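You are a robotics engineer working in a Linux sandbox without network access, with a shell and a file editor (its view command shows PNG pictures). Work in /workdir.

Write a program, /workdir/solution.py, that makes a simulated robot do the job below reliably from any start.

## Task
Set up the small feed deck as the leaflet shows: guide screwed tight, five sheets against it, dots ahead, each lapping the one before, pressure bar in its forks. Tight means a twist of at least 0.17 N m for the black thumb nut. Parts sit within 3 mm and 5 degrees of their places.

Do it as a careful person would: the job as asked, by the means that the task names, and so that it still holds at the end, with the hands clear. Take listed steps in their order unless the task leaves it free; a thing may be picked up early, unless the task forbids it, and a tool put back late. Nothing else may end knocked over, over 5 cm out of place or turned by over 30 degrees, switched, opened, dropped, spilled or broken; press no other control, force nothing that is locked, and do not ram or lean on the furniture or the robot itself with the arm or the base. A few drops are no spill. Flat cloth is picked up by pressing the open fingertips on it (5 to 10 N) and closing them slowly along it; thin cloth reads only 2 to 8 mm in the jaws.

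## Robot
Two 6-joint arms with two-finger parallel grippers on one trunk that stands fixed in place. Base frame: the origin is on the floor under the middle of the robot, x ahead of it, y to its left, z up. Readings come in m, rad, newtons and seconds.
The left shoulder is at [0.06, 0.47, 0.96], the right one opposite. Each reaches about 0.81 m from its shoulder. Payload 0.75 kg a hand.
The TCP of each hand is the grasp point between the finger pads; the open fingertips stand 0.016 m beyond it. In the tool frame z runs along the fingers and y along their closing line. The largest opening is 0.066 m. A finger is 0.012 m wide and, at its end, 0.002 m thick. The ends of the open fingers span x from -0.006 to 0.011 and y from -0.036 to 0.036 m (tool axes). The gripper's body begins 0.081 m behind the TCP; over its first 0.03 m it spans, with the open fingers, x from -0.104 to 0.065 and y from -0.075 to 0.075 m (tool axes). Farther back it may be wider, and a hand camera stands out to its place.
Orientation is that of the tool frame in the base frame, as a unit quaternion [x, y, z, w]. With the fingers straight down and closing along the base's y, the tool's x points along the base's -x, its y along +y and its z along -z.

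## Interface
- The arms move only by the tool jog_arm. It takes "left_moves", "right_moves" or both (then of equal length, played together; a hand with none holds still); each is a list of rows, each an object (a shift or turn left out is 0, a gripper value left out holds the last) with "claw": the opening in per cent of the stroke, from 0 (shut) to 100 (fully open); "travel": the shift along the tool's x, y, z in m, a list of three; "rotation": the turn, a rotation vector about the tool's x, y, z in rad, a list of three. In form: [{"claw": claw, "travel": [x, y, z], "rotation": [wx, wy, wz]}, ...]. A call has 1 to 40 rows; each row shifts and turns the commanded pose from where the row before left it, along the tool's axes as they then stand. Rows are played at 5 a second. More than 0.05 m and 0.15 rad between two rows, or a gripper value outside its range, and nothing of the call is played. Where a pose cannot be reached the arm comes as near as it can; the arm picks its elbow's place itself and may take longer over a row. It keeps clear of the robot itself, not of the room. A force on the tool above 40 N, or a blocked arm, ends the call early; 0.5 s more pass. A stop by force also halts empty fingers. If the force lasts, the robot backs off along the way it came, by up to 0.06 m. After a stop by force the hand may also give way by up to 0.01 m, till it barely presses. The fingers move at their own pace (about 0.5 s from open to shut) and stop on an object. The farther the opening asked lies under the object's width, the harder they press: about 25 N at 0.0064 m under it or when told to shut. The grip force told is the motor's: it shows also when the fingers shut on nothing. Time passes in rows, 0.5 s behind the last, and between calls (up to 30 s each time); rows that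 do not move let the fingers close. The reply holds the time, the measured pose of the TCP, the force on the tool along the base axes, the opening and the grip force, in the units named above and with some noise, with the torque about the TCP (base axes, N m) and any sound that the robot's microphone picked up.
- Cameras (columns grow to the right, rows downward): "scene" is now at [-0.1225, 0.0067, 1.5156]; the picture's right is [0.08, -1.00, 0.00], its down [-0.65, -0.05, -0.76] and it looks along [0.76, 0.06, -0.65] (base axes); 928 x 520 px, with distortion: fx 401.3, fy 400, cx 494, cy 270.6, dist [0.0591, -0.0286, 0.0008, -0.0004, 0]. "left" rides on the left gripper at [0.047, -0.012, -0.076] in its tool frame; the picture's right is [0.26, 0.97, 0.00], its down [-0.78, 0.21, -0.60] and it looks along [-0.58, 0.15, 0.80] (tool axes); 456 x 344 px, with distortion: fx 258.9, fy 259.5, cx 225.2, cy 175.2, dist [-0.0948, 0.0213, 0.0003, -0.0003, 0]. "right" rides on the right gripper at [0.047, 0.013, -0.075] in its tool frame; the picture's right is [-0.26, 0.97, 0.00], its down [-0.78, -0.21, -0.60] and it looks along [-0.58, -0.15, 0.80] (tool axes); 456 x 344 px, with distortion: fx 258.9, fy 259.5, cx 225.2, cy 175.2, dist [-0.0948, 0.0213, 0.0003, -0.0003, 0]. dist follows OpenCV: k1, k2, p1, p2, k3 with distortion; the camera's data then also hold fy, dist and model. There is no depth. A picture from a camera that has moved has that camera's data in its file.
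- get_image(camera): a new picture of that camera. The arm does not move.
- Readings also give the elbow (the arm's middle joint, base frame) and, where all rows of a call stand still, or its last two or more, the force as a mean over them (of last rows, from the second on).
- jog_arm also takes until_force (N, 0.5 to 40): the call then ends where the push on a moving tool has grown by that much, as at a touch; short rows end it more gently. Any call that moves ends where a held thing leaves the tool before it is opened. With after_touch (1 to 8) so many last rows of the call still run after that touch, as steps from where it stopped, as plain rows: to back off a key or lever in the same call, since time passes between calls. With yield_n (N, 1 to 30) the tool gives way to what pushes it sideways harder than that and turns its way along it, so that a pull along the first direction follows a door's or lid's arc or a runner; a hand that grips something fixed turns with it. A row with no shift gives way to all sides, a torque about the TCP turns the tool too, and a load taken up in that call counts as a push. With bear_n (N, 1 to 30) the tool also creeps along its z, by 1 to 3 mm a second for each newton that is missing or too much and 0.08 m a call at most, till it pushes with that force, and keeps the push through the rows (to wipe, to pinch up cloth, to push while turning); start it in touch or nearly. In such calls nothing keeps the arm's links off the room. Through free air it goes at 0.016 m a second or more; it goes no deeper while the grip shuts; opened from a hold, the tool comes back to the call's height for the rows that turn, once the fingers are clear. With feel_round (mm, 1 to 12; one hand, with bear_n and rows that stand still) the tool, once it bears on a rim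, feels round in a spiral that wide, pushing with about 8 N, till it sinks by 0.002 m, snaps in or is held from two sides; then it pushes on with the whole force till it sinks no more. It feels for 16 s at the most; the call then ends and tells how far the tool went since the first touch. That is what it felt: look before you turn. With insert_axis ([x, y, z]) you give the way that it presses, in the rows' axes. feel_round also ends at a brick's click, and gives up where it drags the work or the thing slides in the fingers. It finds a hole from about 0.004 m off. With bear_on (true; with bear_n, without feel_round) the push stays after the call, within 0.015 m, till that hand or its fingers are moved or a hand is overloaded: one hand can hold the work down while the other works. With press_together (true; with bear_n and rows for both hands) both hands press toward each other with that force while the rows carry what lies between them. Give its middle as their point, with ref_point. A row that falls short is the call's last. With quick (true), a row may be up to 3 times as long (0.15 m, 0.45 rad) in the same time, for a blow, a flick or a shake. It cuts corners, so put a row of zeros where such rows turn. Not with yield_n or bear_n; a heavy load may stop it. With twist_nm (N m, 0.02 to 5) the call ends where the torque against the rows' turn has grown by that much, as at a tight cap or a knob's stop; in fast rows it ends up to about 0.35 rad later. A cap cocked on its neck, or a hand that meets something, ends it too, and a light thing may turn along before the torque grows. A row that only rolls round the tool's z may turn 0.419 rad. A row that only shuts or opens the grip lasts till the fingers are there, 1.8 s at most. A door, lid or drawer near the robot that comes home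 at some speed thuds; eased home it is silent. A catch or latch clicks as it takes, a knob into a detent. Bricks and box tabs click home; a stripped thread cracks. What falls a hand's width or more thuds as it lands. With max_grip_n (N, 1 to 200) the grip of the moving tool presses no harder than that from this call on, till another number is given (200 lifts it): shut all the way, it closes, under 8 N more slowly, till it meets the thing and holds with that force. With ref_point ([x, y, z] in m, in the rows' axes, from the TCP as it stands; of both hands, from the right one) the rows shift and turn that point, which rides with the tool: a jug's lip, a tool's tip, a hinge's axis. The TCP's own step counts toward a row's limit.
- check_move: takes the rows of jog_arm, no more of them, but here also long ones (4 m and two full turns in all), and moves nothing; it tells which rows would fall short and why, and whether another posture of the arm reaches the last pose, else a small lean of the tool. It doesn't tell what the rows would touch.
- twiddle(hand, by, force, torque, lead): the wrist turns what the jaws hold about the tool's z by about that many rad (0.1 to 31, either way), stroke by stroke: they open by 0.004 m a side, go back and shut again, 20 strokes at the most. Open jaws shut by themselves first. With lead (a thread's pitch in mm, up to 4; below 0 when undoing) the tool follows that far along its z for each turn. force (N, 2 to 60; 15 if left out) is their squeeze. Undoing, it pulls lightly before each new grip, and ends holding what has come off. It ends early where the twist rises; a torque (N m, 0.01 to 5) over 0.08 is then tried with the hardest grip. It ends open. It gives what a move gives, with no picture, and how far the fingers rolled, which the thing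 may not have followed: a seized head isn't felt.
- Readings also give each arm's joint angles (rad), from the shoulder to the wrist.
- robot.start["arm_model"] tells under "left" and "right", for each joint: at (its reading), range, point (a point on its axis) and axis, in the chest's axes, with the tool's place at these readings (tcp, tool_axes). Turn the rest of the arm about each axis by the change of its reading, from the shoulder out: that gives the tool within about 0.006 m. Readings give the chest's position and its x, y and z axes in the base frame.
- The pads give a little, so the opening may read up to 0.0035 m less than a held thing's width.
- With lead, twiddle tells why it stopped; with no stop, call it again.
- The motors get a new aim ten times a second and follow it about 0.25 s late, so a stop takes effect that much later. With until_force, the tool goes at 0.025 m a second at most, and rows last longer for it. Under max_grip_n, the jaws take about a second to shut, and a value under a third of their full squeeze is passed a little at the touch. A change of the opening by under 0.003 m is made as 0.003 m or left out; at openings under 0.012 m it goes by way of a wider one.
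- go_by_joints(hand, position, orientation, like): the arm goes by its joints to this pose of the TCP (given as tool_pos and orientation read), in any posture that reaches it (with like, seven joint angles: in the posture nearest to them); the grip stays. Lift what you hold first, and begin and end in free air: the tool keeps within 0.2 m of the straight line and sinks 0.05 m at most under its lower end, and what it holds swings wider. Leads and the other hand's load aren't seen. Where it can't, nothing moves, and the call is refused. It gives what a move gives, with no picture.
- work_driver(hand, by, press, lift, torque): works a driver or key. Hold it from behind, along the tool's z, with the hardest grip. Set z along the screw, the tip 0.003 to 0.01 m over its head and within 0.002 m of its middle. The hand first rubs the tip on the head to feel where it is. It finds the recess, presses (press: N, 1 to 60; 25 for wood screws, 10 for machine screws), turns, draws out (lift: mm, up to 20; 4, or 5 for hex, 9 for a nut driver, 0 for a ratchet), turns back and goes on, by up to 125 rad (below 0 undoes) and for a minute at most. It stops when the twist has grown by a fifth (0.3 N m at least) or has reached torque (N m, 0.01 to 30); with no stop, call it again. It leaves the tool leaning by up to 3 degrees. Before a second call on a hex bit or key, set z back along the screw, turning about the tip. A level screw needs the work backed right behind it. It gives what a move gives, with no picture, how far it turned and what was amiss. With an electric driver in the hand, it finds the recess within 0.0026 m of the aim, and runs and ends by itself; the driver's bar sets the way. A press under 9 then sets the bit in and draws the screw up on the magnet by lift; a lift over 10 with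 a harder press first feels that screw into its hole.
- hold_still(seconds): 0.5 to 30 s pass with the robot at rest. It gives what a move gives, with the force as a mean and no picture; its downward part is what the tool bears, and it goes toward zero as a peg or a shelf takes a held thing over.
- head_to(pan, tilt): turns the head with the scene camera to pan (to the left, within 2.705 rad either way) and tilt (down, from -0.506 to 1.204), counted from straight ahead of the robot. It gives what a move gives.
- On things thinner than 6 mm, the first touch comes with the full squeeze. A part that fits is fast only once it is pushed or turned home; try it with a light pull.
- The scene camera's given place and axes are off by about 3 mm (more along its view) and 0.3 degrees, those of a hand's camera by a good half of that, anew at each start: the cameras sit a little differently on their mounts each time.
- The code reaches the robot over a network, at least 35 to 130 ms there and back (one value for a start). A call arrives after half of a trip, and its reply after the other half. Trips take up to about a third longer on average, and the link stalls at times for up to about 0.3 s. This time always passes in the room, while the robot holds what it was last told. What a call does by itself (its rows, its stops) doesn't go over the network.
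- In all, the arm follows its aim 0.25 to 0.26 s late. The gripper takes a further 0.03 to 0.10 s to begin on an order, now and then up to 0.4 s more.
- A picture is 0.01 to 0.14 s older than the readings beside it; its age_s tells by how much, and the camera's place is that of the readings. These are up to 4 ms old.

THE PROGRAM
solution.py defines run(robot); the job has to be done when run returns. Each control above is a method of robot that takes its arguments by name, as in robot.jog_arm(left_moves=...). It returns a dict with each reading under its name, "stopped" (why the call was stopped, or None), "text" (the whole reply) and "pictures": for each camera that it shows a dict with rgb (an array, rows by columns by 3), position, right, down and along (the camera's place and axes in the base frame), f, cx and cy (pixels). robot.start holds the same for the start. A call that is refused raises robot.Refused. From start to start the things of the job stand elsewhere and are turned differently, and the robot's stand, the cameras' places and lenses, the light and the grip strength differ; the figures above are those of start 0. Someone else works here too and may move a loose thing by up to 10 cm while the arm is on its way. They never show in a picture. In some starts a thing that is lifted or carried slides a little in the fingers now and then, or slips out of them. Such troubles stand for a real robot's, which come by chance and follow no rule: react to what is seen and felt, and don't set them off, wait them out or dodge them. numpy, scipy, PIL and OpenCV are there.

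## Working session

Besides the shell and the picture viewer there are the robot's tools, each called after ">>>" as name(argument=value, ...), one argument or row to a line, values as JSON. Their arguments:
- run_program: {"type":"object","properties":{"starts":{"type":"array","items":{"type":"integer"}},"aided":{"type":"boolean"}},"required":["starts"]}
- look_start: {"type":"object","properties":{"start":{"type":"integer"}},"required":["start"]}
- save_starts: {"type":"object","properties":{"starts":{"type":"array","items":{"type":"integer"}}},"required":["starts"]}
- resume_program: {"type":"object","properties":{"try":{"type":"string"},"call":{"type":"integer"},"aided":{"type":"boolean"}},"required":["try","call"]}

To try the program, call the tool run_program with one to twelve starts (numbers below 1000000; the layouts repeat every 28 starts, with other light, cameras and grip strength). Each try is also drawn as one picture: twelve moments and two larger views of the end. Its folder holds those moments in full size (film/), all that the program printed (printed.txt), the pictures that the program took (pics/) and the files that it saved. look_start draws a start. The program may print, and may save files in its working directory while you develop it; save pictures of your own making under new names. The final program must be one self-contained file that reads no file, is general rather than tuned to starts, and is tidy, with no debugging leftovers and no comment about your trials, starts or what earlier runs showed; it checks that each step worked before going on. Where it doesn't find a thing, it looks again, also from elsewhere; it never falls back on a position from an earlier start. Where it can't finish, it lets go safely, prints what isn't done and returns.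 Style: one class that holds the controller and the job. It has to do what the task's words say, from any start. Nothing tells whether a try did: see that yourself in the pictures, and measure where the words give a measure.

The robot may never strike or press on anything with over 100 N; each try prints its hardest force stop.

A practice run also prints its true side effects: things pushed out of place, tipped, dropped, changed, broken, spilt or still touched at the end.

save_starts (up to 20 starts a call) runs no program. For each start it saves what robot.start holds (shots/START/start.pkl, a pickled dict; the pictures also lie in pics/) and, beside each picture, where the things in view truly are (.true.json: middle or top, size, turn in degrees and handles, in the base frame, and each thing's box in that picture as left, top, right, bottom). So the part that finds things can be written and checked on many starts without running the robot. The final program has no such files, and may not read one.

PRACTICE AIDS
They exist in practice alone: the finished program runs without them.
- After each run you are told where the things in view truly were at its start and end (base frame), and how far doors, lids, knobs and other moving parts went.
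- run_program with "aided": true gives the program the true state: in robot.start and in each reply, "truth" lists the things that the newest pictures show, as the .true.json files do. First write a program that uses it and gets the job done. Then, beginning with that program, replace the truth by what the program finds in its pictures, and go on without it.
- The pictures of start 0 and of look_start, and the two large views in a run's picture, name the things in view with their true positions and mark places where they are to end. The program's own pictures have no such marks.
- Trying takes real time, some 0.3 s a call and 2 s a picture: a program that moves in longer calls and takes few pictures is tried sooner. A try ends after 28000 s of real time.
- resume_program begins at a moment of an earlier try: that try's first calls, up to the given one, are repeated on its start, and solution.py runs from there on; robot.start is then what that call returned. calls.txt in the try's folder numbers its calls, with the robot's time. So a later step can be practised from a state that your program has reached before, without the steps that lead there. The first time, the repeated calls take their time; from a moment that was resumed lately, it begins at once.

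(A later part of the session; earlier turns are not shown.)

```bash
cd /workdir && cat job1.py
```

```text
# ---------------------------------------------------------------- what the readings miss

# The error of an arm: its joints' offsets, a shift and turn of its base, a shift of the tool,
# and a shift and turn that hold only near the present posture.
ERROR_SIZES = np.array([0.012, 0.015, 0.015, 0.05, 0.05, 0.05] + [0.007] * 3 + [0.005] * 3 + [0.001] * 3
                       + [0.0007] * 3 + [0.003] * 3)


def error_slopes(pose):
    """How the errors other than the joints' shift and turn the tool."""
    eye, zero = np.eye(3), np.zeros((3, 3))
    lever = np.cross(eye, pose[:3, 3] - [0.45, 0, 0.78]).T
    return np.block([[eye, lever, pose[:3, :3], eye, zero], [zero, eye, zero, zero, eye]])


def true_of(arm, read):
    pose, _ = forward(arm.side, joints_for(arm.side, read) + arm.error[:6])
    return nudged(pose, error_slopes(pose) @ arm.error[6:], pose[:3, 3])


def as_mounted(arm, pose):
    return nudged(pose, -error_slopes(pose) @ arm.error[6:], pose[:3, 3])


def joints_to(arm, target):
    """The joint readings at which the tool truly stands at the target, or as near as it reaches."""
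    return joints_for(arm.side, drawn_in(arm.side, as_mounted(arm, target), WRIST_REACH + 0.005)) - arm.error[:6]


def strain(arm, tool):
    """The cost of a pose for an arm, which grows toward the end of its reach and near the robot's own plate."""
    if np.linalg.norm(wrist_of(arm.side, tool)) > WRIST_REACH + 0.04:
        return np.inf
    pose = as_mounted(arm, tool)
    reach, joints = np.linalg.norm(wrist_of(arm.side, pose)), joints_for(arm.side, pose) - arm.error[:6]
    if reach > WRIST_REACH or np.any(joints < JOINT_LOW) or np.any(joints > JOINT_HIGH):
        return np.inf
    room = distances([ARM_PLATE], carry(forward(arm.side, joints)[0], OPEN_HAND)).min() if tool[0, 3] < 0.33 else 1
    return (max(reach - 0.565, 0) / 0.025) ** 2 + max(abs(joints[5]) - 2, 0) + (max(0.022 - room, 0) / 0.005) ** 2


class FeedDeckJob:
    """Controls both arms and sets up the feed deck."""

    def __init__(self, robot):
        self.robot = robot
        self.arms = [self.new_arm('left', -1), self.new_arm('right', 1)]
        self.deck = None
        self.parts, self.stands = [], []
        self.setbacks = 0
        self.chance = np.random.default_rng(0)

    def new_arm(self, name, side):
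        start = self.robot.start
        read = self.reading(start, name)
        mount = inverse(read) @ make_view(start['pictures'][name]).pose
        return SimpleNamespace(name=name, side=side, read=read, aim=read, tool=read, given_mount=mount, mount=mount,
                               width=start[name + '_gripper_width'], angles=start[name + '_joint angles'],
                               parked=False, aim_known=False, held=None, grip=None, grip_width=None, origin=None,
                               lead=np.zeros(6), error=np.zeros(len(ERROR_SIZES)), doubt=np.diag(ERROR_SIZES ** 2))

    # ------------------------------------------------------------ readings

    @staticmethod
    def reading(reply, name):
        return frame(reply[name + '_tool_pos'], Rotation.from_quat(reply[name + '_orientation']).as_matrix())

    def note(self, arm, read):
        """Takes in a new reading of the tool's pose; what was known only of the old posture fades."""
        step = gap(arm.read, read)
        fade = np.ones(len(ERROR_SIZES))
        fade[-6:] = np.exp(-(np.linalg.norm(step[:3]) + 0.2 * np.linalg.norm(step[3:])) / 0.2)
        arm.error = arm.error * fade
        arm.doubt = arm.doubt * np.outer(fade, fade) + np.diag((1 - fade ** 2) * ERROR_SIZES ** 2)
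        arm.read, arm.tool = read, true_of(arm, read)
        if arm.held:
            arm.held.pose = arm.tool @ inverse(arm.grip)

    def take_in(self, arm, reply):
        self.note(arm, self.reading(reply, arm.name))
        arm.width, arm.angles = reply[arm.name + '_gripper_width'], reply[arm.name + '_joint angles']
        return reply

    @staticmethod
    def holds(arm, kind):
        return max(kind.width - 0.0045, 0.0008) < arm.width < kind.width + 0.004

    # ------------------------------------------------------------ moving

    def play(self, arm, aims, **options):
        """Takes the commanded pose through these poses; a number among them is an opening."""
        rows = []
        for aim in aims:
            if np.isscalar(aim):
                rows.append({'claw': float(np.clip(100 * aim / FULL_OPENING, 0, 100))})
                continue
            for pose in between(arm.aim, aim, 0.049, 0.148):
                step = inverse(arm.aim) @ pose
                rows.append({'travel': step[:3, 3].tolist(), 'rotation': turn_of(step).tolist()})
                arm.aim = pose
        for first in range(0, len(rows), 40):
            reply = self.take_in(arm, self.robot.jog_arm(**{arm.name + '_moves': rows[first:first + 40]}, **options))
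            if reply['stopped']:
                self.forget_aim(arm)
                break
            if 'out of reach' in reply['text']:
                arm.aim, arm.aim_known = forward(arm.side, joints_for(arm.side, arm.read) + arm.lead)[0], False
        if arm.held and not self.holds(arm, arm.held.kind):
            part, arm.held = arm.held, None
            part.lost = True
            raise RuntimeError('the %s slipped out of the fingers' % part.kind.name)
        return reply

    @staticmethod
    def forget_aim(arm):
        """After a stop the commanded pose is about where the tool is, and known only roughly."""
        arm.aim, arm.lead, arm.aim_known = arm.read, np.zeros(6), False

    def renew_aim(self, arm):
        """Sets the commanded pose anew. Needs free air."""
        aim = forward(arm.side, joints_for(arm.side, arm.read) + SAG)[0]
        try:
            self.take_in(arm, self.robot.go_by_joints(
                hand=arm.name, position=aim[:3, 3].tolist(), like=list(arm.angles),
                orientation=Rotation.from_matrix(aim[:3, :3]).as_quat().tolist()))
        except self.robot.Refused:
            return
        arm.aim, arm.lead, arm.aim_known = aim, SAG, True

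    def steer(self, arm, path, **options):
        """Goes through joint readings, leading each joint by the play that its friction gives it."""
        arm.parked = False
        start = joints = joints_for(arm.side, arm.read)
        way, aims = np.zeros(6), []
        for wanted in path:
            if not np.isscalar(wanted):
                moving = np.abs(wanted - joints) * JOINT_LEVER > 0.3 * MM
                way, joints = np.where(moving, np.sign(wanted - joints), way), np.where(moving, wanted, joints)
                wanted = forward(arm.side, wanted + arm.lead + way * JOINT_PLAY)[0]
            aims.append(wanted)
        return self.play(arm, aims, **options), start, way

    def glide(self, arm, path, **options):
        """Steers through free air, and learns where the middle of each joint's play now lies."""
        reply, start, way = self.steer(arm, path, **options)
        if reply['stopped']:
            raise RuntimeError('the %s arm was stopped: %s' % (arm.name, reply['stopped']))
        miss = gap(arm.read, arm.aim)
        if np.linalg.norm(miss[:3]) > 0.06 or np.linalg.norm(miss[3:]) > 0.25:
            self.forget_aim(arm)
            raise RuntimeError('the %s arm did not follow' % arm.name)
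        joints = joints_for(arm.side, arm.read)
        off = joints_for(arm.side, arm.aim) - joints - arm.lead
        slid = np.clip(way * (joints - start) / JOINT_PLAY - 0.2, 0, 0.8)
        arm.lead = arm.lead + np.where(np.abs(off) > JOINT_PLAY, 0.8 * (off - np.sign(off) * JOINT_PLAY),
                                       slid * (off - way * JOINT_PLAY))
        return reply

    def follow(self, arm, poses, **options):
        return self.glide(arm, [pose if np.isscalar(pose) else joints_to(arm, pose) for pose in poses], **options)

    def go(self, arm, target, pace=0.035, **options):
        return self.follow(arm, between(arm.tool, target, pace), **options)

    def correction(self, arm, target, weights):
        """Joint readings that mend the tool's error with little movement of the stiffest joints."""
        joints = joints_for(arm.side, arm.read)
        slopes = forward(arm.side, joints)[1] * weights[:, None]
        miss, cost = gap(arm.tool, target) * weights, (8 * JOINT_PLAY * JOINT_LEVER) ** 2
        step = np.linalg.solve(slopes.T @ slopes + np.diag(cost), slopes.T @ miss)
        cost = np.where(np.abs(step) * JOINT_LEVER > 0.4 * MM, cost, 1e3)
        return joints + np.linalg.solve(slopes.T @ slopes + np.diag(cost), slopes.T @ miss)

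    def settle(self, arm, target, level=0.7, height=1.0, yaw=1.0, tries=8):
        """Corrects the tool's pose till it is within these limits (mm and degrees); level may be a pair for x and y."""
        weights = 0.7 * MM / np.r_[np.r_[level * np.ones(2), height] * MM, np.radians([1.2, 1.2, yaw])]
        for attempt in range(tries + 1):
            miss = gap(arm.tool, target) * weights / (0.7 * MM)
            if max(np.hypot(*miss[:2]), abs(miss[2]), np.hypot(*miss[3:5]), abs(miss[5])) < 1 + 0.06 * attempt:
                return True
            if attempt < tries:
                self.glide(arm, [self.correction(arm, target, weights)])
        return False

    def reach(self, arm, target, *limits):
        """Settles the tool at a target that it has to get to."""
        lead = arm.lead
        if not self.settle(arm, target, *limits, tries=10) and np.linalg.norm(gap(arm.tool, target)[:3]) > 3 * MM:
            arm.lead = lead
            self.steer(arm, [joints_for(arm.side, arm.read)])
            raise RuntimeError('the %s hand does not get where it should' % arm.name)

    def stir(self, arm, radius, twist, turns=3):
        """Circles the tool level from the wrist, out to a radius and back, while it twists to and fro."""
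        joints = joints_for(arm.side, arm.read)
        slopes = forward(arm.side, joints)[1][[0, 1, 5], 3:]
        shares = np.linspace(0, 1, 9 * turns + 1)[1:]
        reach, angles = radius * np.abs(np.sin(np.pi * shares)) ** 0.7, 2 * np.pi * turns * shares
        steps = np.c_[reach * np.cos(angles), reach * np.sin(angles), twist * np.sin(1.67 * angles)]
        steps[-1] = 0
        self.steer(arm, [joints + np.r_[0, 0, 0, np.linalg.solve(slopes, step)] for step in steps])

    def travel(self, arm, target):
        """Goes up, across and down to a pose, with the other arm out of the way."""
        for other in self.arms:
            if other is not arm and not other.parked:
                self.park(other)
        self.cross(arm, target)

    def route(self, arm, target, height):
        """The poses of a way up, across at this height or above, and down."""
        stops = [shifted(pose, UP * max(self.ground() + height - pose[2, 3], 0)) for pose in (arm.tool, target)]
        first, last = (np.r_[pose[:3, 3], joints_to(arm, pose)] for pose in stops)
        stops[1:1] = [frame(stop[:3], forward(arm.side, stop[3:])[0][:3, :3])
                      for stop in np.linspace(first, last, int(np.abs(last - first)[[3, 8]].sum() / 1.7) + 2)[1:-1]]
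        across = [pose for start, end in zip(stops, stops[1:]) for pose in between(start, end, 0.03)]
        return between(arm.tool, stops[0], 0.025), [stops[0]] + across, between(stops[-1], target, 0.025)

    def cross(self, arm, target):
        """Goes up, across and down to a pose; what the hand holds is carried no higher than it must be."""
        step, heights, points = gap(arm.tool, target), [0.125], hand_points(arm.width)[0]
        if np.linalg.norm(step[:2]) < 0.015 and np.linalg.norm(step[3:]) < 0.15:
            heights = [0.0]
        elif arm.held:
            heights = np.arange(0.06, 0.16, 0.012)
            points = np.vstack([points, carry(inverse(arm.grip), outline_of(arm.held.solids, 15 * MM))])
        for height in heights:
            up, across, down = self.route(arm, target, height)
            if all(distances(self.obstacles(arm.held), carry(pose, points)).min() > 0.016 for pose in across):
                break
        if not arm.aim_known:
            self.follow(arm, up)
            self.renew_aim(arm)
            up = []
        self.follow(arm, up + across + down)

    def park(self, arm):
        self.cross(arm, frame([0.3, -0.52 * arm.side, 1.08], DOWN))
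        arm.parked = True

    def ground(self):
        return TABLE_HEIGHT if self.deck is None else self.deck[2, 3]

    # ------------------------------------------------------------ looking

    def look(self, arm):
        """A picture from the hand's camera, with the pose that this camera truly has."""
        view = make_view(self.robot.get_image(camera=arm.name)['pictures'][arm.name])
        self.note(arm, view.pose @ inverse(arm.given_mount))
        view.pose = arm.tool @ arm.mount
        hide_fingers(view, arm.mount, arm.width)
        return view

    def bodies(self, but=None):
        """The board, the stands of the sheets, and the parts whose places are known."""
        parts = [(part.solids, part.pose) for part in self.parts if part is not but and not part.lost]
        return [(BOARD, self.deck)] + self.stands + parts

    def scenery(self):
        return [(LEAFLET[0], self.deck @ LEAFLET[1]), ARM_PLATE]

    def obstacles(self, but=None):
        if self.deck is None:
            return []
        return [(DECK, self.deck)] + self.scenery() + self.bodies(but)

    def locate_hand(self, arm, view):
        """Corrects the arm's errors by how the deck lies in a picture of its camera."""
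        pivot, others = arm.tool[:3, 3], self.scenery() + self.bodies()
        deck = [(DECK, self.deck)] + [(part.solids, part.pose) for part in self.parts if part.landmark]
        slopes = np.c_[forward(arm.side, joints_for(arm.side, arm.tool))[1], error_slopes(arm.tool)]
        spread = slopes @ arm.doubt @ slopes.T
        angle = max(np.sqrt(np.trace(spread[3:, 3:])), np.sqrt(np.trace(spread[:3, :3])) / 0.3)
        step, reaches = np.zeros(6), (7, 4, 2.5, 2)
        if angle > 0.015:
            aim = search_aim(view, deck, others, min(3 * angle, 0.15))
            step, reaches = np.r_[np.cross(aim, pivot - view.pose[:3, 3]), aim], (12, 10, 8, 6, 4, 2.5, 2)
        fit = fit_edges(view, deck, others, pivot, spread, reaches, step=step, along=True)
        if fit.share < 0.33 and len(fit.good) > 150 and angle <= 0.015:
            raise RuntimeError('the deck is not where it should be')
        if fit.share < 0.58 or fit.count < 30:
            return False
        gain = arm.doubt @ slopes.T @ np.linalg.inv(spread)
        wanted, before = inverse(nudged(np.eye(4), fit.step, pivot)) @ arm.tool, arm.error
        for _ in range(3):
            arm.error = before + gain @ (gap(true_of(arm, arm.read), wanted) + slopes @ (arm.error - before))
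        arm.doubt = arm.doubt - gain @ (spread - fit.spread) @ gain.T
        self.note(arm, arm.read)
        view.pose = arm.tool @ arm.mount
        return True

    def viewpoint(self, arm, point, height, swing=0.0, pitch=0.0, roll=0.0):
        """A pose with the tool this high over the board from which the hand's camera sees a point."""
        way = point - shoulder_of(arm.side)
        axes = tool_axes(np.arctan2(way[1], way[0]) + swing, pitch, roll)
        along, offset = axes @ arm.mount[:3, 2], axes @ arm.mount[:3, 3]
        eye = point + along * (self.ground() + height + offset[2] - point[2]) / along[2]
        pose = drawn_in(arm.side, frame(eye - offset, axes), WRIST_REACH - 0.01)
        return shifted(pose, UP * max(PLATE_TOP + 0.05 - pose[2, 3], 0) * (pose[0, 3] < PLATE_FRONT + 0.13))

    def observe(self, point, height=0.125, swing=0.0):
        """A picture of a point from the nearer hand; the one that is out already counts as a little nearer."""
        arm = min(self.arms, key=lambda arm: np.linalg.norm(point - shoulder_of(arm.side)) + 0.1 * arm.parked)
        poses = [self.viewpoint(arm, point, height, swing + more) for more in (0, 0.5, -0.5, 1.0, -1.0)]
        beside = point[None] - [0.035, 0, 0.01]
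        self.travel(arm, min(poses, key=lambda pose: screened([ARM_PLATE], (pose @ arm.mount)[:3, 3], beside)[0]))
        view = self.look(arm)
        self.locate_hand(arm, view)
        return view

    def calibrate(self, arm):
        """Learns where the camera sits on the hand, and how the arm's readings err, from views of the deck."""
        shots, mounts = [], [arm.given_mount]
        middle = carry(self.deck, [0.01, 0, BED * MM])
        for height, swing, pitch, roll in ((0.2, 0, 0, 0), (0.14, 0.5, 0.3, 0), (0.16, -0.5, -0.1, 0.15), (0.14, 0, 0.2, -0.25)):
            self.travel(arm, self.viewpoint(arm, middle, height, swing * arm.side, pitch, roll * arm.side))
            self.take_in(arm, self.robot.hold_still(seconds=0.5))
            shots.append(make_view(self.robot.get_image(camera=arm.name)['pictures'][arm.name]))
            mounts.append(inverse(arm.read) @ shots[-1].pose)
        arm.given_mount = nudged(mounts[0], np.mean([gap(mounts[0], mount) for mount in mounts], 0), mounts[0][:3, 3])
        arm.mount = mount_from_fingers(shots, arm.given_mount)
        seen = 0
        for view in shots:
            self.note(arm, view.pose @ inverse(arm.given_mount))
            view.pose = arm.tool @ arm.mount
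            hide_fingers(view, arm.mount, arm.width)
            seen += self.locate_hand(arm, view)
        return seen >= 3

    def overview(self, pan=0.0, tilt=0.95):
        """A picture from the head with both arms out of the way."""
        for arm in self.arms:
            if not arm.parked:
                self.park(arm)
        self.robot.head_to(pan=pan, tilt=tilt)
        return make_view(self.robot.get_image(camera='scene')['pictures']['scene'])

    def deck_in(self, view):
        """The pose of the deck in a picture from the head, or None. Once it is known, its height stays."""
        known, best = [] if self.deck is None else [self.deck], (0, None)
        found = search_level(view, DECK, frame([0.48, 0, self.ground()]), [], (0.2, 0.3), np.radians([0, -5, 5, -10, 10]), width=2.0)
        for pose in known + likeliest(found, 3):
            fit = fit_edges(view, [(DECK, pose)], [(BOARD, pose)] + self.parts_on_deck(pose), pose[:3, 3],
                            spread_of(20, 0.1 if known else 15, 0.2, 4), (5, 4, 3, 2, 2), 6 * MM, along=True)
            if fit.share > 0.45 and fit.count > 1.05 * best[0]:
                pose = nudged(pose, fit.step, pose[:3, 3])
                best = fit.count, frame(pose[:3, 3], about('z', yaw_of(pose)))
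        return best[1]

    def on_deck(self):
        """The parts that lie on the deck, or were last seen there."""
        return [part for part in self.parts if part.pose is not None and part.pose[2, 3] > self.ground() + 0.03
                and distances([(DECK_BLOCK, self.deck)], part.pose[None, :3, 3]) < 0.05]

    def parts_on_deck(self, deck):
        return [(part.solids, deck @ inverse(self.deck) @ part.pose) for part in self.on_deck() if not part.lost]

    def find_deck(self):
        """Finds the deck from the head, if need be with the head turned; what lies on a shifted deck goes along."""
        for pan, tilt in ((0.0, 0.95), (0.2, 0.85), (-0.2, 1.05)):
            view = self.overview(pan, tilt)
            deck = self.deck_in(view)
            if deck is None:
                continue
            if self.deck is None:
                self.deck = deck
            elif np.linalg.norm(gap(self.deck, deck)[:2]) > 5 * MM or abs(gap(self.deck, deck)[5]) > 0.02:
                deck[2, 3] = self.ground()
                for part in self.on_deck():
                    part.pose = deck @ inverse(self.deck) @ part.pose
                self.deck = deck
                for arm in self.arms:
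                    arm.doubt = arm.doubt + np.diag(ERROR_SIZES ** 2 * (np.arange(len(ERROR_SIZES)) >= 6))
            return view
        raise RuntimeError('the deck was not found')
```

```bash
cd /workdir && cat job2.py
```

```text
    # ------------------------------------------------------------ finding the parts

    def shown_edges(self, part, view):
        """Points on those edges of the deck and the other parts that a picture truly shows."""
        edges = expected_edges(view, [(DECK, self.deck)] + self.bodies(part)[1:], [(BOARD, self.deck)], 2 * MM)
        if len(edges.points) == 0:
            return edges.points
        offsets, sureness = find_edges(view, edges, 2)
        return edges.points[(sureness > 0.5) & (np.abs(offsets) < 1.2)]

    def fit_part(self, part, view, pose, spread, reaches, shown=np.zeros((0, 3))):
        """The pose near a given one at which a part fits a picture best, and how well.

        It must not stand steeply, its ends must show too, and the shown edges of other things must not lie behind it.
        """
        fit = fit_edges(view, [(part.solids, pose)], self.obstacles(part), pose[:3, 3], spread, reaches, 2 * MM)
        pose = nudged(pose, fit.step, pose[:3, 3])
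        found = SimpleNamespace(pose=without_roll(pose) if part.kind is KINDS.bar else pose, share=0.0, score=0.0)
        if fit.count >= 20 and found.pose[2, 2] > 0.9:
            crosswise = fit.good[np.abs(fit.edges.tangents @ pose[:3, 0]) < 0.7]
            behind = max(screened([(part.solids, found.pose)], view.pose[:3, 3], shown).sum() - 0.15 * len(fit.good), 0)
            found.share = min(fit.count / (len(fit.good) + behind), (crosswise.sum() + 6) / (len(crosswise) + 6) + 0.2)
            found.score = fit.count - 0.3 * (len(fit.good) - fit.count) - behind
        return found

    def let_down(self, part, pose):
        """How a part would lie on the things under it at the place and heading of a pose."""
        axes, below = about('z', yaw_of(pose)), [(DECK, self.deck)] + self.bodies(part)
        underside, weight = underside_of(part.solids), outline_of(part.solids, 5 * MM).mean(0)
        for _ in range(2):
            offsets = underside @ axes.T
            tops = np.maximum(tops_under(below, np.r_[pose[:2, 3], self.ground()] + offsets), self.ground())
            height, *slopes = linprog([1, *(axes @ weight)[:2]], -np.c_[np.ones(len(offsets)), offsets[:, :2]],
                                      offsets[:, 2] - tops, bounds=[(None, None), (-0.6, 0.6), (-0.6, 0.6)]).x
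            axes = turn(np.arctan([slopes[1], -slopes[0], 0])) @ axes
            if np.hypot(*slopes) < 0.15:
                break
        return frame([*pose[:2, 3], height], axes)

    def resting(self, part, pose, view):
        """How a part that a picture shows at this pose would lie on the things under it."""
        sight = pose[:3, 3] - view.pose[:3, 3]
        for _ in range(2):
            rest = self.let_down(part, pose)
            pose = frame(pose[:3, 3] + sight * (rest[2, 3] - pose[2, 3]) / sight[2], rest[:3, :3])
        return pose

    def spot(self, part, view, guesses, least):
        """Takes the pose of a part from the best of some guesses, the first by preference, if a picture bears it out.

        Poses that look much the same are tried too; of these, one that is like the last known pose counts for more.
        """
        mates = [other.pose[:3, 3] for other in self.parts if other is not part and other.kind is part.kind and not other.lost]
        guesses = [guess for guess in guesses if all(np.linalg.norm(guess[:3, 3] - mate) > 8 * MM for mate in mates)]
        if not guesses:
            return False
        near, shown = is_near(view, guesses[0]), self.shown_edges(part, view)
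        usual = spread_of(4, 0.5, 0.3, 1) if part.kind.round else spread_of(4, 2, 2 if near else 0.7, 3)

        def fit_from(pose):
            spread = usual if is_level(pose) else spread_of(4, 2, 5, 3)
            return self.fit_part(part, view, pose, spread, (7, 5, 3, 2, 2) if near else (3, 2.5, 2, 2), shown)

        def worth(fit):
            step = np.ones(6) if part.pose is None else gap(part.pose, fit.pose)
            return fit.score * (1 + 0.08 * (abs(step[5]) < 1) + 0.08 * (np.linalg.norm(step[:2]) < 0.025))

        fits = [fit_from(guess) for guess in guesses]
        best = max(fits, key=lambda fit: (fit.share >= least, fit.score * (1.05 if fit is fits[0] else 1)))
        for _ in range(3 if part.kind.twins and part.solids is part.kind.solids else 0):
            twin = max((fit_from(best.pose @ twin) for twin in part.kind.twins), key=worth)
            if worth(twin) <= worth(best) or twin.share < part.kind.shows + CLEARLY:
                break
            best = twin
        rest = self.resting(part, best.pose, view)
        if abs(rest[2, 3] - best.pose[2, 3]) < 4 * MM:
            rested = self.fit_part(part, view, rest, spread_of(3, 0.3, 0.3, 2), (4, 3, 2, 2), shown)
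            best = rested if rested.share > best.share - 0.05 else best
        if best.share >= least:
            part.pose, part.lost = best.pose, False
        return best.share >= least

    def recognise(self, part, view):
        """Whether a picture from a hand shows a part about where it is thought to lie; notes where exactly."""
        found = search_level(view, part.solids, part.pose, self.obstacles(part), (0.015, 0.015),
                             np.radians([0] if part.kind.round else (0, -3, 3)))
        part.lost = not self.spot(part, view, [part.pose] + likeliest(found, 1), part.kind.shows)
        return not part.lost

    def scan(self, part, view, middle, span, yaws):
        """Guesses for a part that lies on the bare board within a span of a point, turned by one of these degrees."""
        pose = self.deck @ part.kind.lying
        pose[:2, 3] = middle[:2]
        taken = [(DECK_BLOCK, self.deck)] + self.scenery() + self.bodies(part)[1:] + part.decoys
        yaws = np.radians([0] if part.kind.round else yaws)
        return likeliest(search_level(view, part.solids, pose, [(BOARD, self.deck)], span, yaws, taken), 4)

    def toss(self, part, view, last, level, yaw):
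        """Guesses for a part that fell about this far (m and rad) from a pose, whatever it came to lie on."""
        found = []
        for x, y, angle in self.chance.normal(size=(150 if part.kind.round else 500, 3)) * (level, level, yaw):
            pose = self.let_down(part, nudged(last, np.r_[x, y, 0, 0, 0, angle], last[:3, 3]))
            found += search_level(view, part.solids, pose, self.obstacles(part), (0.01, 0.01), [0],
                                  self.scenery() + part.decoys, 4.5 if is_near(view, last) else 1.5)
        return likeliest(found, 6)

    def outlooks(self, part):
        """Pictures that may show a lost part, each with guesses for it: first round where it last was, then all over."""
        head, last, turns = self.overview(), part.pose, np.arange(-44, 45, 4)
        if last is not None:
            point, turns = np.r_[last[:2, 3], self.ground() + 0.02], turns + np.degrees(yaw_of(inverse(self.deck) @ last))
            known = [last, part.goal]
            yield head, known + self.scan(part, head, point, (0.12, 0.12), turns)
            yield head, self.toss(part, head, last, 0.03, 0.2)
            view = self.observe(point, 0.16)
            yield view, known + self.scan(part, view, point, (0.12, 0.12), turns) + self.toss(part, view, last, 0.03, 0.2)
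            yield head, self.toss(part, head, last, 0.07, 0.6)
        yield head, self.scan(part, head, self.deck[:3, 3], WHOLE_BOARD, (0, -4, 4))
        for point in [carry(self.deck, [x, y, 0]) for y in (-0.24, 0.24, -0.36) for x in (-0.09, 0.1)]:
            view = self.observe(point, 0.16)
            yield view, self.scan(part, view, point, (0.12, 0.12), turns)
        yield head, self.scan(part, head, self.deck[:3, 3], WHOLE_BOARD, np.arange(-88, 89, 5))

    def search(self, part):
        """Looks for a lost part from the head and from the hands, and makes sure of it from near."""
        part.solids, part.decoys, last = part.kind.solids, [], part.pose
        for view, guesses in self.outlooks(part):
            if self.spot(part, view, guesses + [self.resting(part, guess, view) for guess in guesses], part.kind.shows + 0.08):
                seen, part.lost = part.pose, True
                for swing in (0, 0.5):
                    part.pose = last
                    view = self.observe(seen[:3, 3], swing=swing)
                    part.pose = seen
                    if self.recognise(part, view):
                        return
                part.pose = last
                part.decoys.append((NUT, shifted(seen, -7 * MM * UP)))
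        raise RuntimeError('the %s was not found' % part.kind.name)

    def survey(self):
        """Finds the deck and what parts the head can see, and calibrates both hands."""
        self.deck, self.parts, self.stands = None, [], []
        view = self.find_deck()
        for kind, count in ((KINDS.sheet, 5), (KINDS.bar, 1), (KINDS.guide, 1), (KINDS.nut, 2)):
            for _ in range(count):
                part = SimpleNamespace(kind=kind, solids=kind.solids, pose=None, home=None, goal=None, task=None,
                                       lost=True, placed=False, landmark=False, decoys=[], bad_grips=[])
                self.parts.append(part)
                self.spot(part, view, self.scan(part, view, self.deck[:3, 3], WHOLE_BOARD, (0, -4, 4)), kind.shows + CLEARLY)
        self.stands = [(STAND, frame([*part.pose[:2, 3], self.ground()], self.deck[:3, :3]))
                       for part in self.parts if part.kind is KINDS.sheet and not part.lost]
        for arm in self.arms:
            if not self.calibrate(arm):
                raise RuntimeError('the %s hand could not see the deck' % arm.name)

    def lies_at(self, part, place):
        """Looks, from up to three sides, whether a part that is thought to be near a place lies within its limits.

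        One that was seen there before, or has been tried often, is given a little more room.
        """
        miss = gap(place, part.pose)
        if np.linalg.norm(miss[:3]) > 0.013 or np.linalg.norm(miss[3:5 if part.kind.round else 6]) > 0.2:
            return False
        misses, excess, room = [], np.inf, min(1 + 0.2 * part.placed + 0.06 * self.setbacks, 1.35)
        part.solids, part.pose = part.kind.fitted, place
        for swing in (0, 0.5, -0.5):
            part.lost = False
            if self.recognise(part, self.observe(part.pose[:3, 3], swing=swing)):
                misses.append(gap(place, part.pose))
                part.pose = nudged(place, np.mean(misses, 0), place[:3, 3])
                excess = misfit(part.kind, part.pose, place) / room
                if excess < 1 or excess > 2.5 or len(misses) > 1:
                    break
        part.lost, part.placed = not misses, excess < 1
        part.solids = part.kind.fitted if part.placed else part.kind.solids
        if part.lost:
            raise RuntimeError('the %s is not to be seen at its place' % part.kind.name)
        return part.placed

    def confirm(self, part, place):
        part.pose = place
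        if not self.lies_at(part, place):
            raise RuntimeError('the %s does not lie at its place' % part.kind.name)

    # ------------------------------------------------------------ planning

    def clear(self, tool, opening, part, pose):
        """Whether the hand keeps off all things, with the part at this pose."""
        points, margins = hand_points(opening)
        itself = [] if any(arm.held is part for arm in self.arms) else [(part.solids, pose)]
        return bool(np.all(distances(self.obstacles(part) + itself, carry(tool, points)) > margins))

    def cheapest(self, arm, part, grip, poses, opening):
        """Of some poses of a part, each with its cost, the best at which an arm can hold it by a grip."""
        priced = [(cost + strain(arm, pose @ grip), pose) for cost, pose in poses]
        for cost, pose in sorted(priced, key=lambda pair: pair[0]):
            if cost < np.inf and self.clear(pose @ grip, opening, part, pose):
                return cost, pose
        return np.inf, None

    def plan_move(self, part, pose, place):
        """The best arm and grip that take a part from a pose to a place."""
        kind, best = part.kind, SimpleNamespace(cost=np.inf)
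        starts, ends = [(cost, pose @ way) for cost, way in kind.ways], [(cost, place @ way) for cost, way in kind.releases]
        for cost, grip in sorted(kind.grips, key=lambda pair: pair[0]):
            cost += sum(2.0 for bad in part.bad_grips if np.linalg.norm(gap(bad, grip)[:3]) < 5 * MM)
            for arm in self.arms:
                first, start = self.cheapest(arm, part, grip, starts, kind.opening) if cost < best.cost else (np.inf, None)
                if cost + first < best.cost:
                    second, end = self.cheapest(arm, part, grip, ends, kind.release)
                    if cost + first + second < best.cost:
                        best = SimpleNamespace(cost=cost + first + second, arm=arm, grip=grip, start=start, end=end,
                                               place=place, staged=False)
        return best

    def plan(self, part, place):
        """The first move on a part's way to its place: straight there, or to a stage where it is gripped anew."""
        best = self.plan_move(part, part.pose, place)
        if part.kind is KINDS.guide and not is_level(part.pose):
            best.cost += 3 * STAGING_COST
        for stage in [self.deck @ stage for stage in part.kind.stages]:
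            outline = carry(stage, outline_of(part.solids, 10 * MM))
            if best.cost > STAGING_COST and distances(self.bodies(part)[1:], outline).min() > 4 * MM:
                first = self.plan_move(part, part.pose, stage)
                first.cost += STAGING_COST
                first.cost += self.plan_move(part, stage, place).cost if first.cost < best.cost else 0
                if first.cost < best.cost:
                    best, first.staged = first, True
        return best

    def part_of(self, task):
        return next((part for part in self.parts if part.task == task), None)

    def part_for(self, task, kind, place):
        """The part that was chosen for a task, at first the spare one that is easiest to bring there; found if lost."""
        if not self.part_of(task):
            spare = [part for part in self.parts if part.kind is kind and part.task is None]
            min(spare, key=lambda part: np.inf if part.lost else min(self.plan_move(part, part.pose, place).cost, 99)).task = task
        part = self.part_of(task)
        part.goal = place
        if part.lost:
            self.search(part)
        return part

    # ------------------------------------------------------------ picking up and putting down

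    def set_opening(self, arm, opening, **options):
        return self.play(arm, [opening], **options)

    def vantage(self, tool, part):
        """A pose above a grip from which the hand's camera sees what it grips."""
        pose = shifted(tool, 0.05 * (UP - 0.8 * tool[:3, 2] * [1, 1, 0]))
        return pose if self.clear(shifted(pose, -0.01 * UP), FULL_OPENING, part, part.pose) else shifted(tool, 0.05 * UP)

    def let_go(self, arm, opening):
        """Opens the fingers, draws them up and opens them all the way."""
        arm.held = None
        self.set_opening(arm, opening)
        free = shifted(arm.tool, 0.02 * way_out(arm.tool))
        self.follow(arm, between(arm.tool, free, 0.007) + between(free, shifted(free, 0.03 * UP), 0.012) + [FULL_OPENING])

    def come_down(self, arm, part, grip, opening, watch=True):
        """Takes the empty hand, with this opening, down to its pose at a part; it watches that the part stays there."""
        for height, pace in ((18, 0.02), (3, 0.007)):
            above = shifted(part.pose @ grip, height * MM * way_out(part.pose @ grip))
            self.follow(arm, [opening] + between(arm.tool, above, pace))
            if height > 10:
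                self.settle(arm, above, 1.5, 3, 1.5, tries=4)
            if watch:
                spread = spread_of(1.5, 0.3 if part.kind.round else 1.5, 0.3, 0.7)
                found = self.fit_part(part, self.look(arm), part.pose, spread, (5, 3, 2, 2))
                if found.share > part.kind.shows - 0.1:
                    part.pose = found.pose
                elif self.setbacks % 3 < 2:
                    part.lost = True
                    raise RuntimeError('the %s is no longer under the hand' % part.kind.name)
        self.reach(arm, part.pose @ grip, 1.0, 0.8, 1.0)

    def pick(self, part, plan):
        """Looks at a part from just above, grips it and lifts it; gives False where it lies too far off for the plan."""
        arm, kind, way = plan.arm, part.kind, inverse(part.pose) @ plan.start
        grip = way @ plan.grip
        self.travel(arm, self.vantage(part.pose @ grip, part))
        view = self.look(arm)
        self.locate_hand(arm, view)
        if not self.recognise(part, view):
            raise RuntimeError('the %s is not where it should be' % kind.name)
        if misfit(kind, part.pose @ way, plan.start) > 2.5:
            return False
        part.bad_grips.append(plan.grip)
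        self.come_down(arm, part, grip, kind.opening)
        spare = carry(inverse(part.pose) @ arm.tool, hand_points(kind.opening)[0])[:, 2].min()
        if kind is KINDS.sheet and spare > 0:
            self.steer(arm, [joints_to(arm, shifted(arm.tool, -(spare + 1.2 * MM) * UP))])
        self.set_opening(arm, 0.0, max_grip_n=kind.force)
        if not self.holds(arm, kind):
            part.lost = True
            raise RuntimeError('the %s was not between the fingers' % kind.name)
        part.bad_grips.pop()
        part.home = part.pose if part.home is None else part.home
        part.pose, part.placed = part.pose @ way, False
        arm.held, arm.grip, arm.origin = part, inverse(part.pose) @ arm.tool, (part.pose, arm.tool)
        self.go(arm, shifted(arm.tool, 0.025 * UP), 0.008)
        arm.grip_width = arm.width
        return True

    def check_hold(self, arm):
        """Finds where the held part now sits in the fingers, and where the hand truly is."""
        part, view = arm.held, self.look(arm)
        self.locate_hand(arm, view)
        axes, pivot = np.kron(np.eye(2), part.pose[:3, :3]), carry(arm.tool, PAD)
        play, slide = (axes @ np.diag((np.array(sizes) * np.repeat([MM, np.pi / 180], 3)) ** 2) @ axes.T
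                       for sizes in (part.kind.play, np.maximum(part.kind.play, (5, 0, 5, 0, 8, 0))))
        usual, slid = (fit_edges(view, [(part.solids, part.pose)], self.obstacles(part), pivot, spread, reaches, 2 * MM)
                       for spread, reaches in ((play, (6, 4, 3, 2, 2)), (slide, (22, 16, 12, 8, 5, 3, 2, 2))))
        fit = slid if slid.share > usual.share + 0.15 and slid.count > max(usual.count, 60) else usual
        if fit.count >= 15:
            part.pose = nudged(part.pose, fit.step, pivot)
            arm.grip = inverse(part.pose) @ arm.tool

    def allow_for_slide(self, plan):
        """Chooses anew how to put the held part down, if it no longer sits in the fingers as planned."""
        arm, part, slide = plan.arm, plan.arm.held, gap(plan.grip, plan.arm.grip)
        if np.linalg.norm(slide[:3]) > 5 * MM or np.linalg.norm(slide[3:]) > 0.08:
            ends = [(cost, plan.place @ way) for cost, way in part.kind.releases]
            cost, plan.end = self.cheapest(arm, part, arm.grip, ends, part.kind.release)
            if cost == np.inf:
                raise RuntimeError('the %s sits askew in the fingers' % part.kind.name)
            plan.grip = arm.grip
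            self.travel(arm, shifted(plan.end @ arm.grip, 0.032 * UP))

    @staticmethod
    def pried(arm, limit):
        """Whether the fingers stand farther apart than after the grip, by over this limit (mm)."""
        return arm.width > arm.grip_width + limit * MM

    def lower(self, arm, place, heights, level=0.8, yaw=0.5, prying=0.7):
        """Takes the held part down through these heights (mm) over a place; tells whether nothing held it up.

        A part that is held up stops the hand, or pries the fingers apart by more than prying (mm).
        """
        lead = arm.lead
        for height in heights:
            target = shifted(place @ arm.grip, height * MM * UP)
            for limits in ((level, 1.0, yaw), (3, 3, 2)):
                self.settle(arm, target, *limits, tries=2)
                short = np.linalg.norm(np.minimum(gap(arm.tool, target)[:3], (1, 1, 0))) > 4.5 * MM
                if not short:
                    break
            if short or self.pried(arm, prying):
                arm.lead = lead
                self.steer(arm, [joints_for(arm.side, arm.read)])
                return False
        return True

    def insert(self, arm, place, heights, *limits):
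        if not self.lower(arm, place, heights, *limits):
            raise RuntimeError('the %s is held up on its way down' % arm.held.kind.name)

    def put_down(self, arm, pose):
        """Lowers the held part to a pose, or till it meets what is under it, and lets go."""
        part = arm.held
        self.lower(arm, pose, (18, 12, 7, 3, 0.5), 1.2, 1.0)
        self.let_go(arm, part.kind.release)

    def fetch(self, part, place):
        """Gets a part into the hand that can fit it, and holds it over its place."""
        for _ in range(5):
            plan = self.plan(part, place)
            if plan.cost == np.inf:
                part.lost = True
                raise RuntimeError('no hand can take the %s to its place' % part.kind.name)
            if not self.pick(part, plan):
                continue
            self.travel(plan.arm, shifted(plan.end @ plan.arm.grip, 0.032 * UP))
            self.check_hold(plan.arm)
            self.allow_for_slide(plan)
            if not plan.staged:
                return plan
            self.put_down(plan.arm, plan.end)
            part.pose = plan.place
        raise RuntimeError('the %s could not be passed on' % part.kind.name)
```

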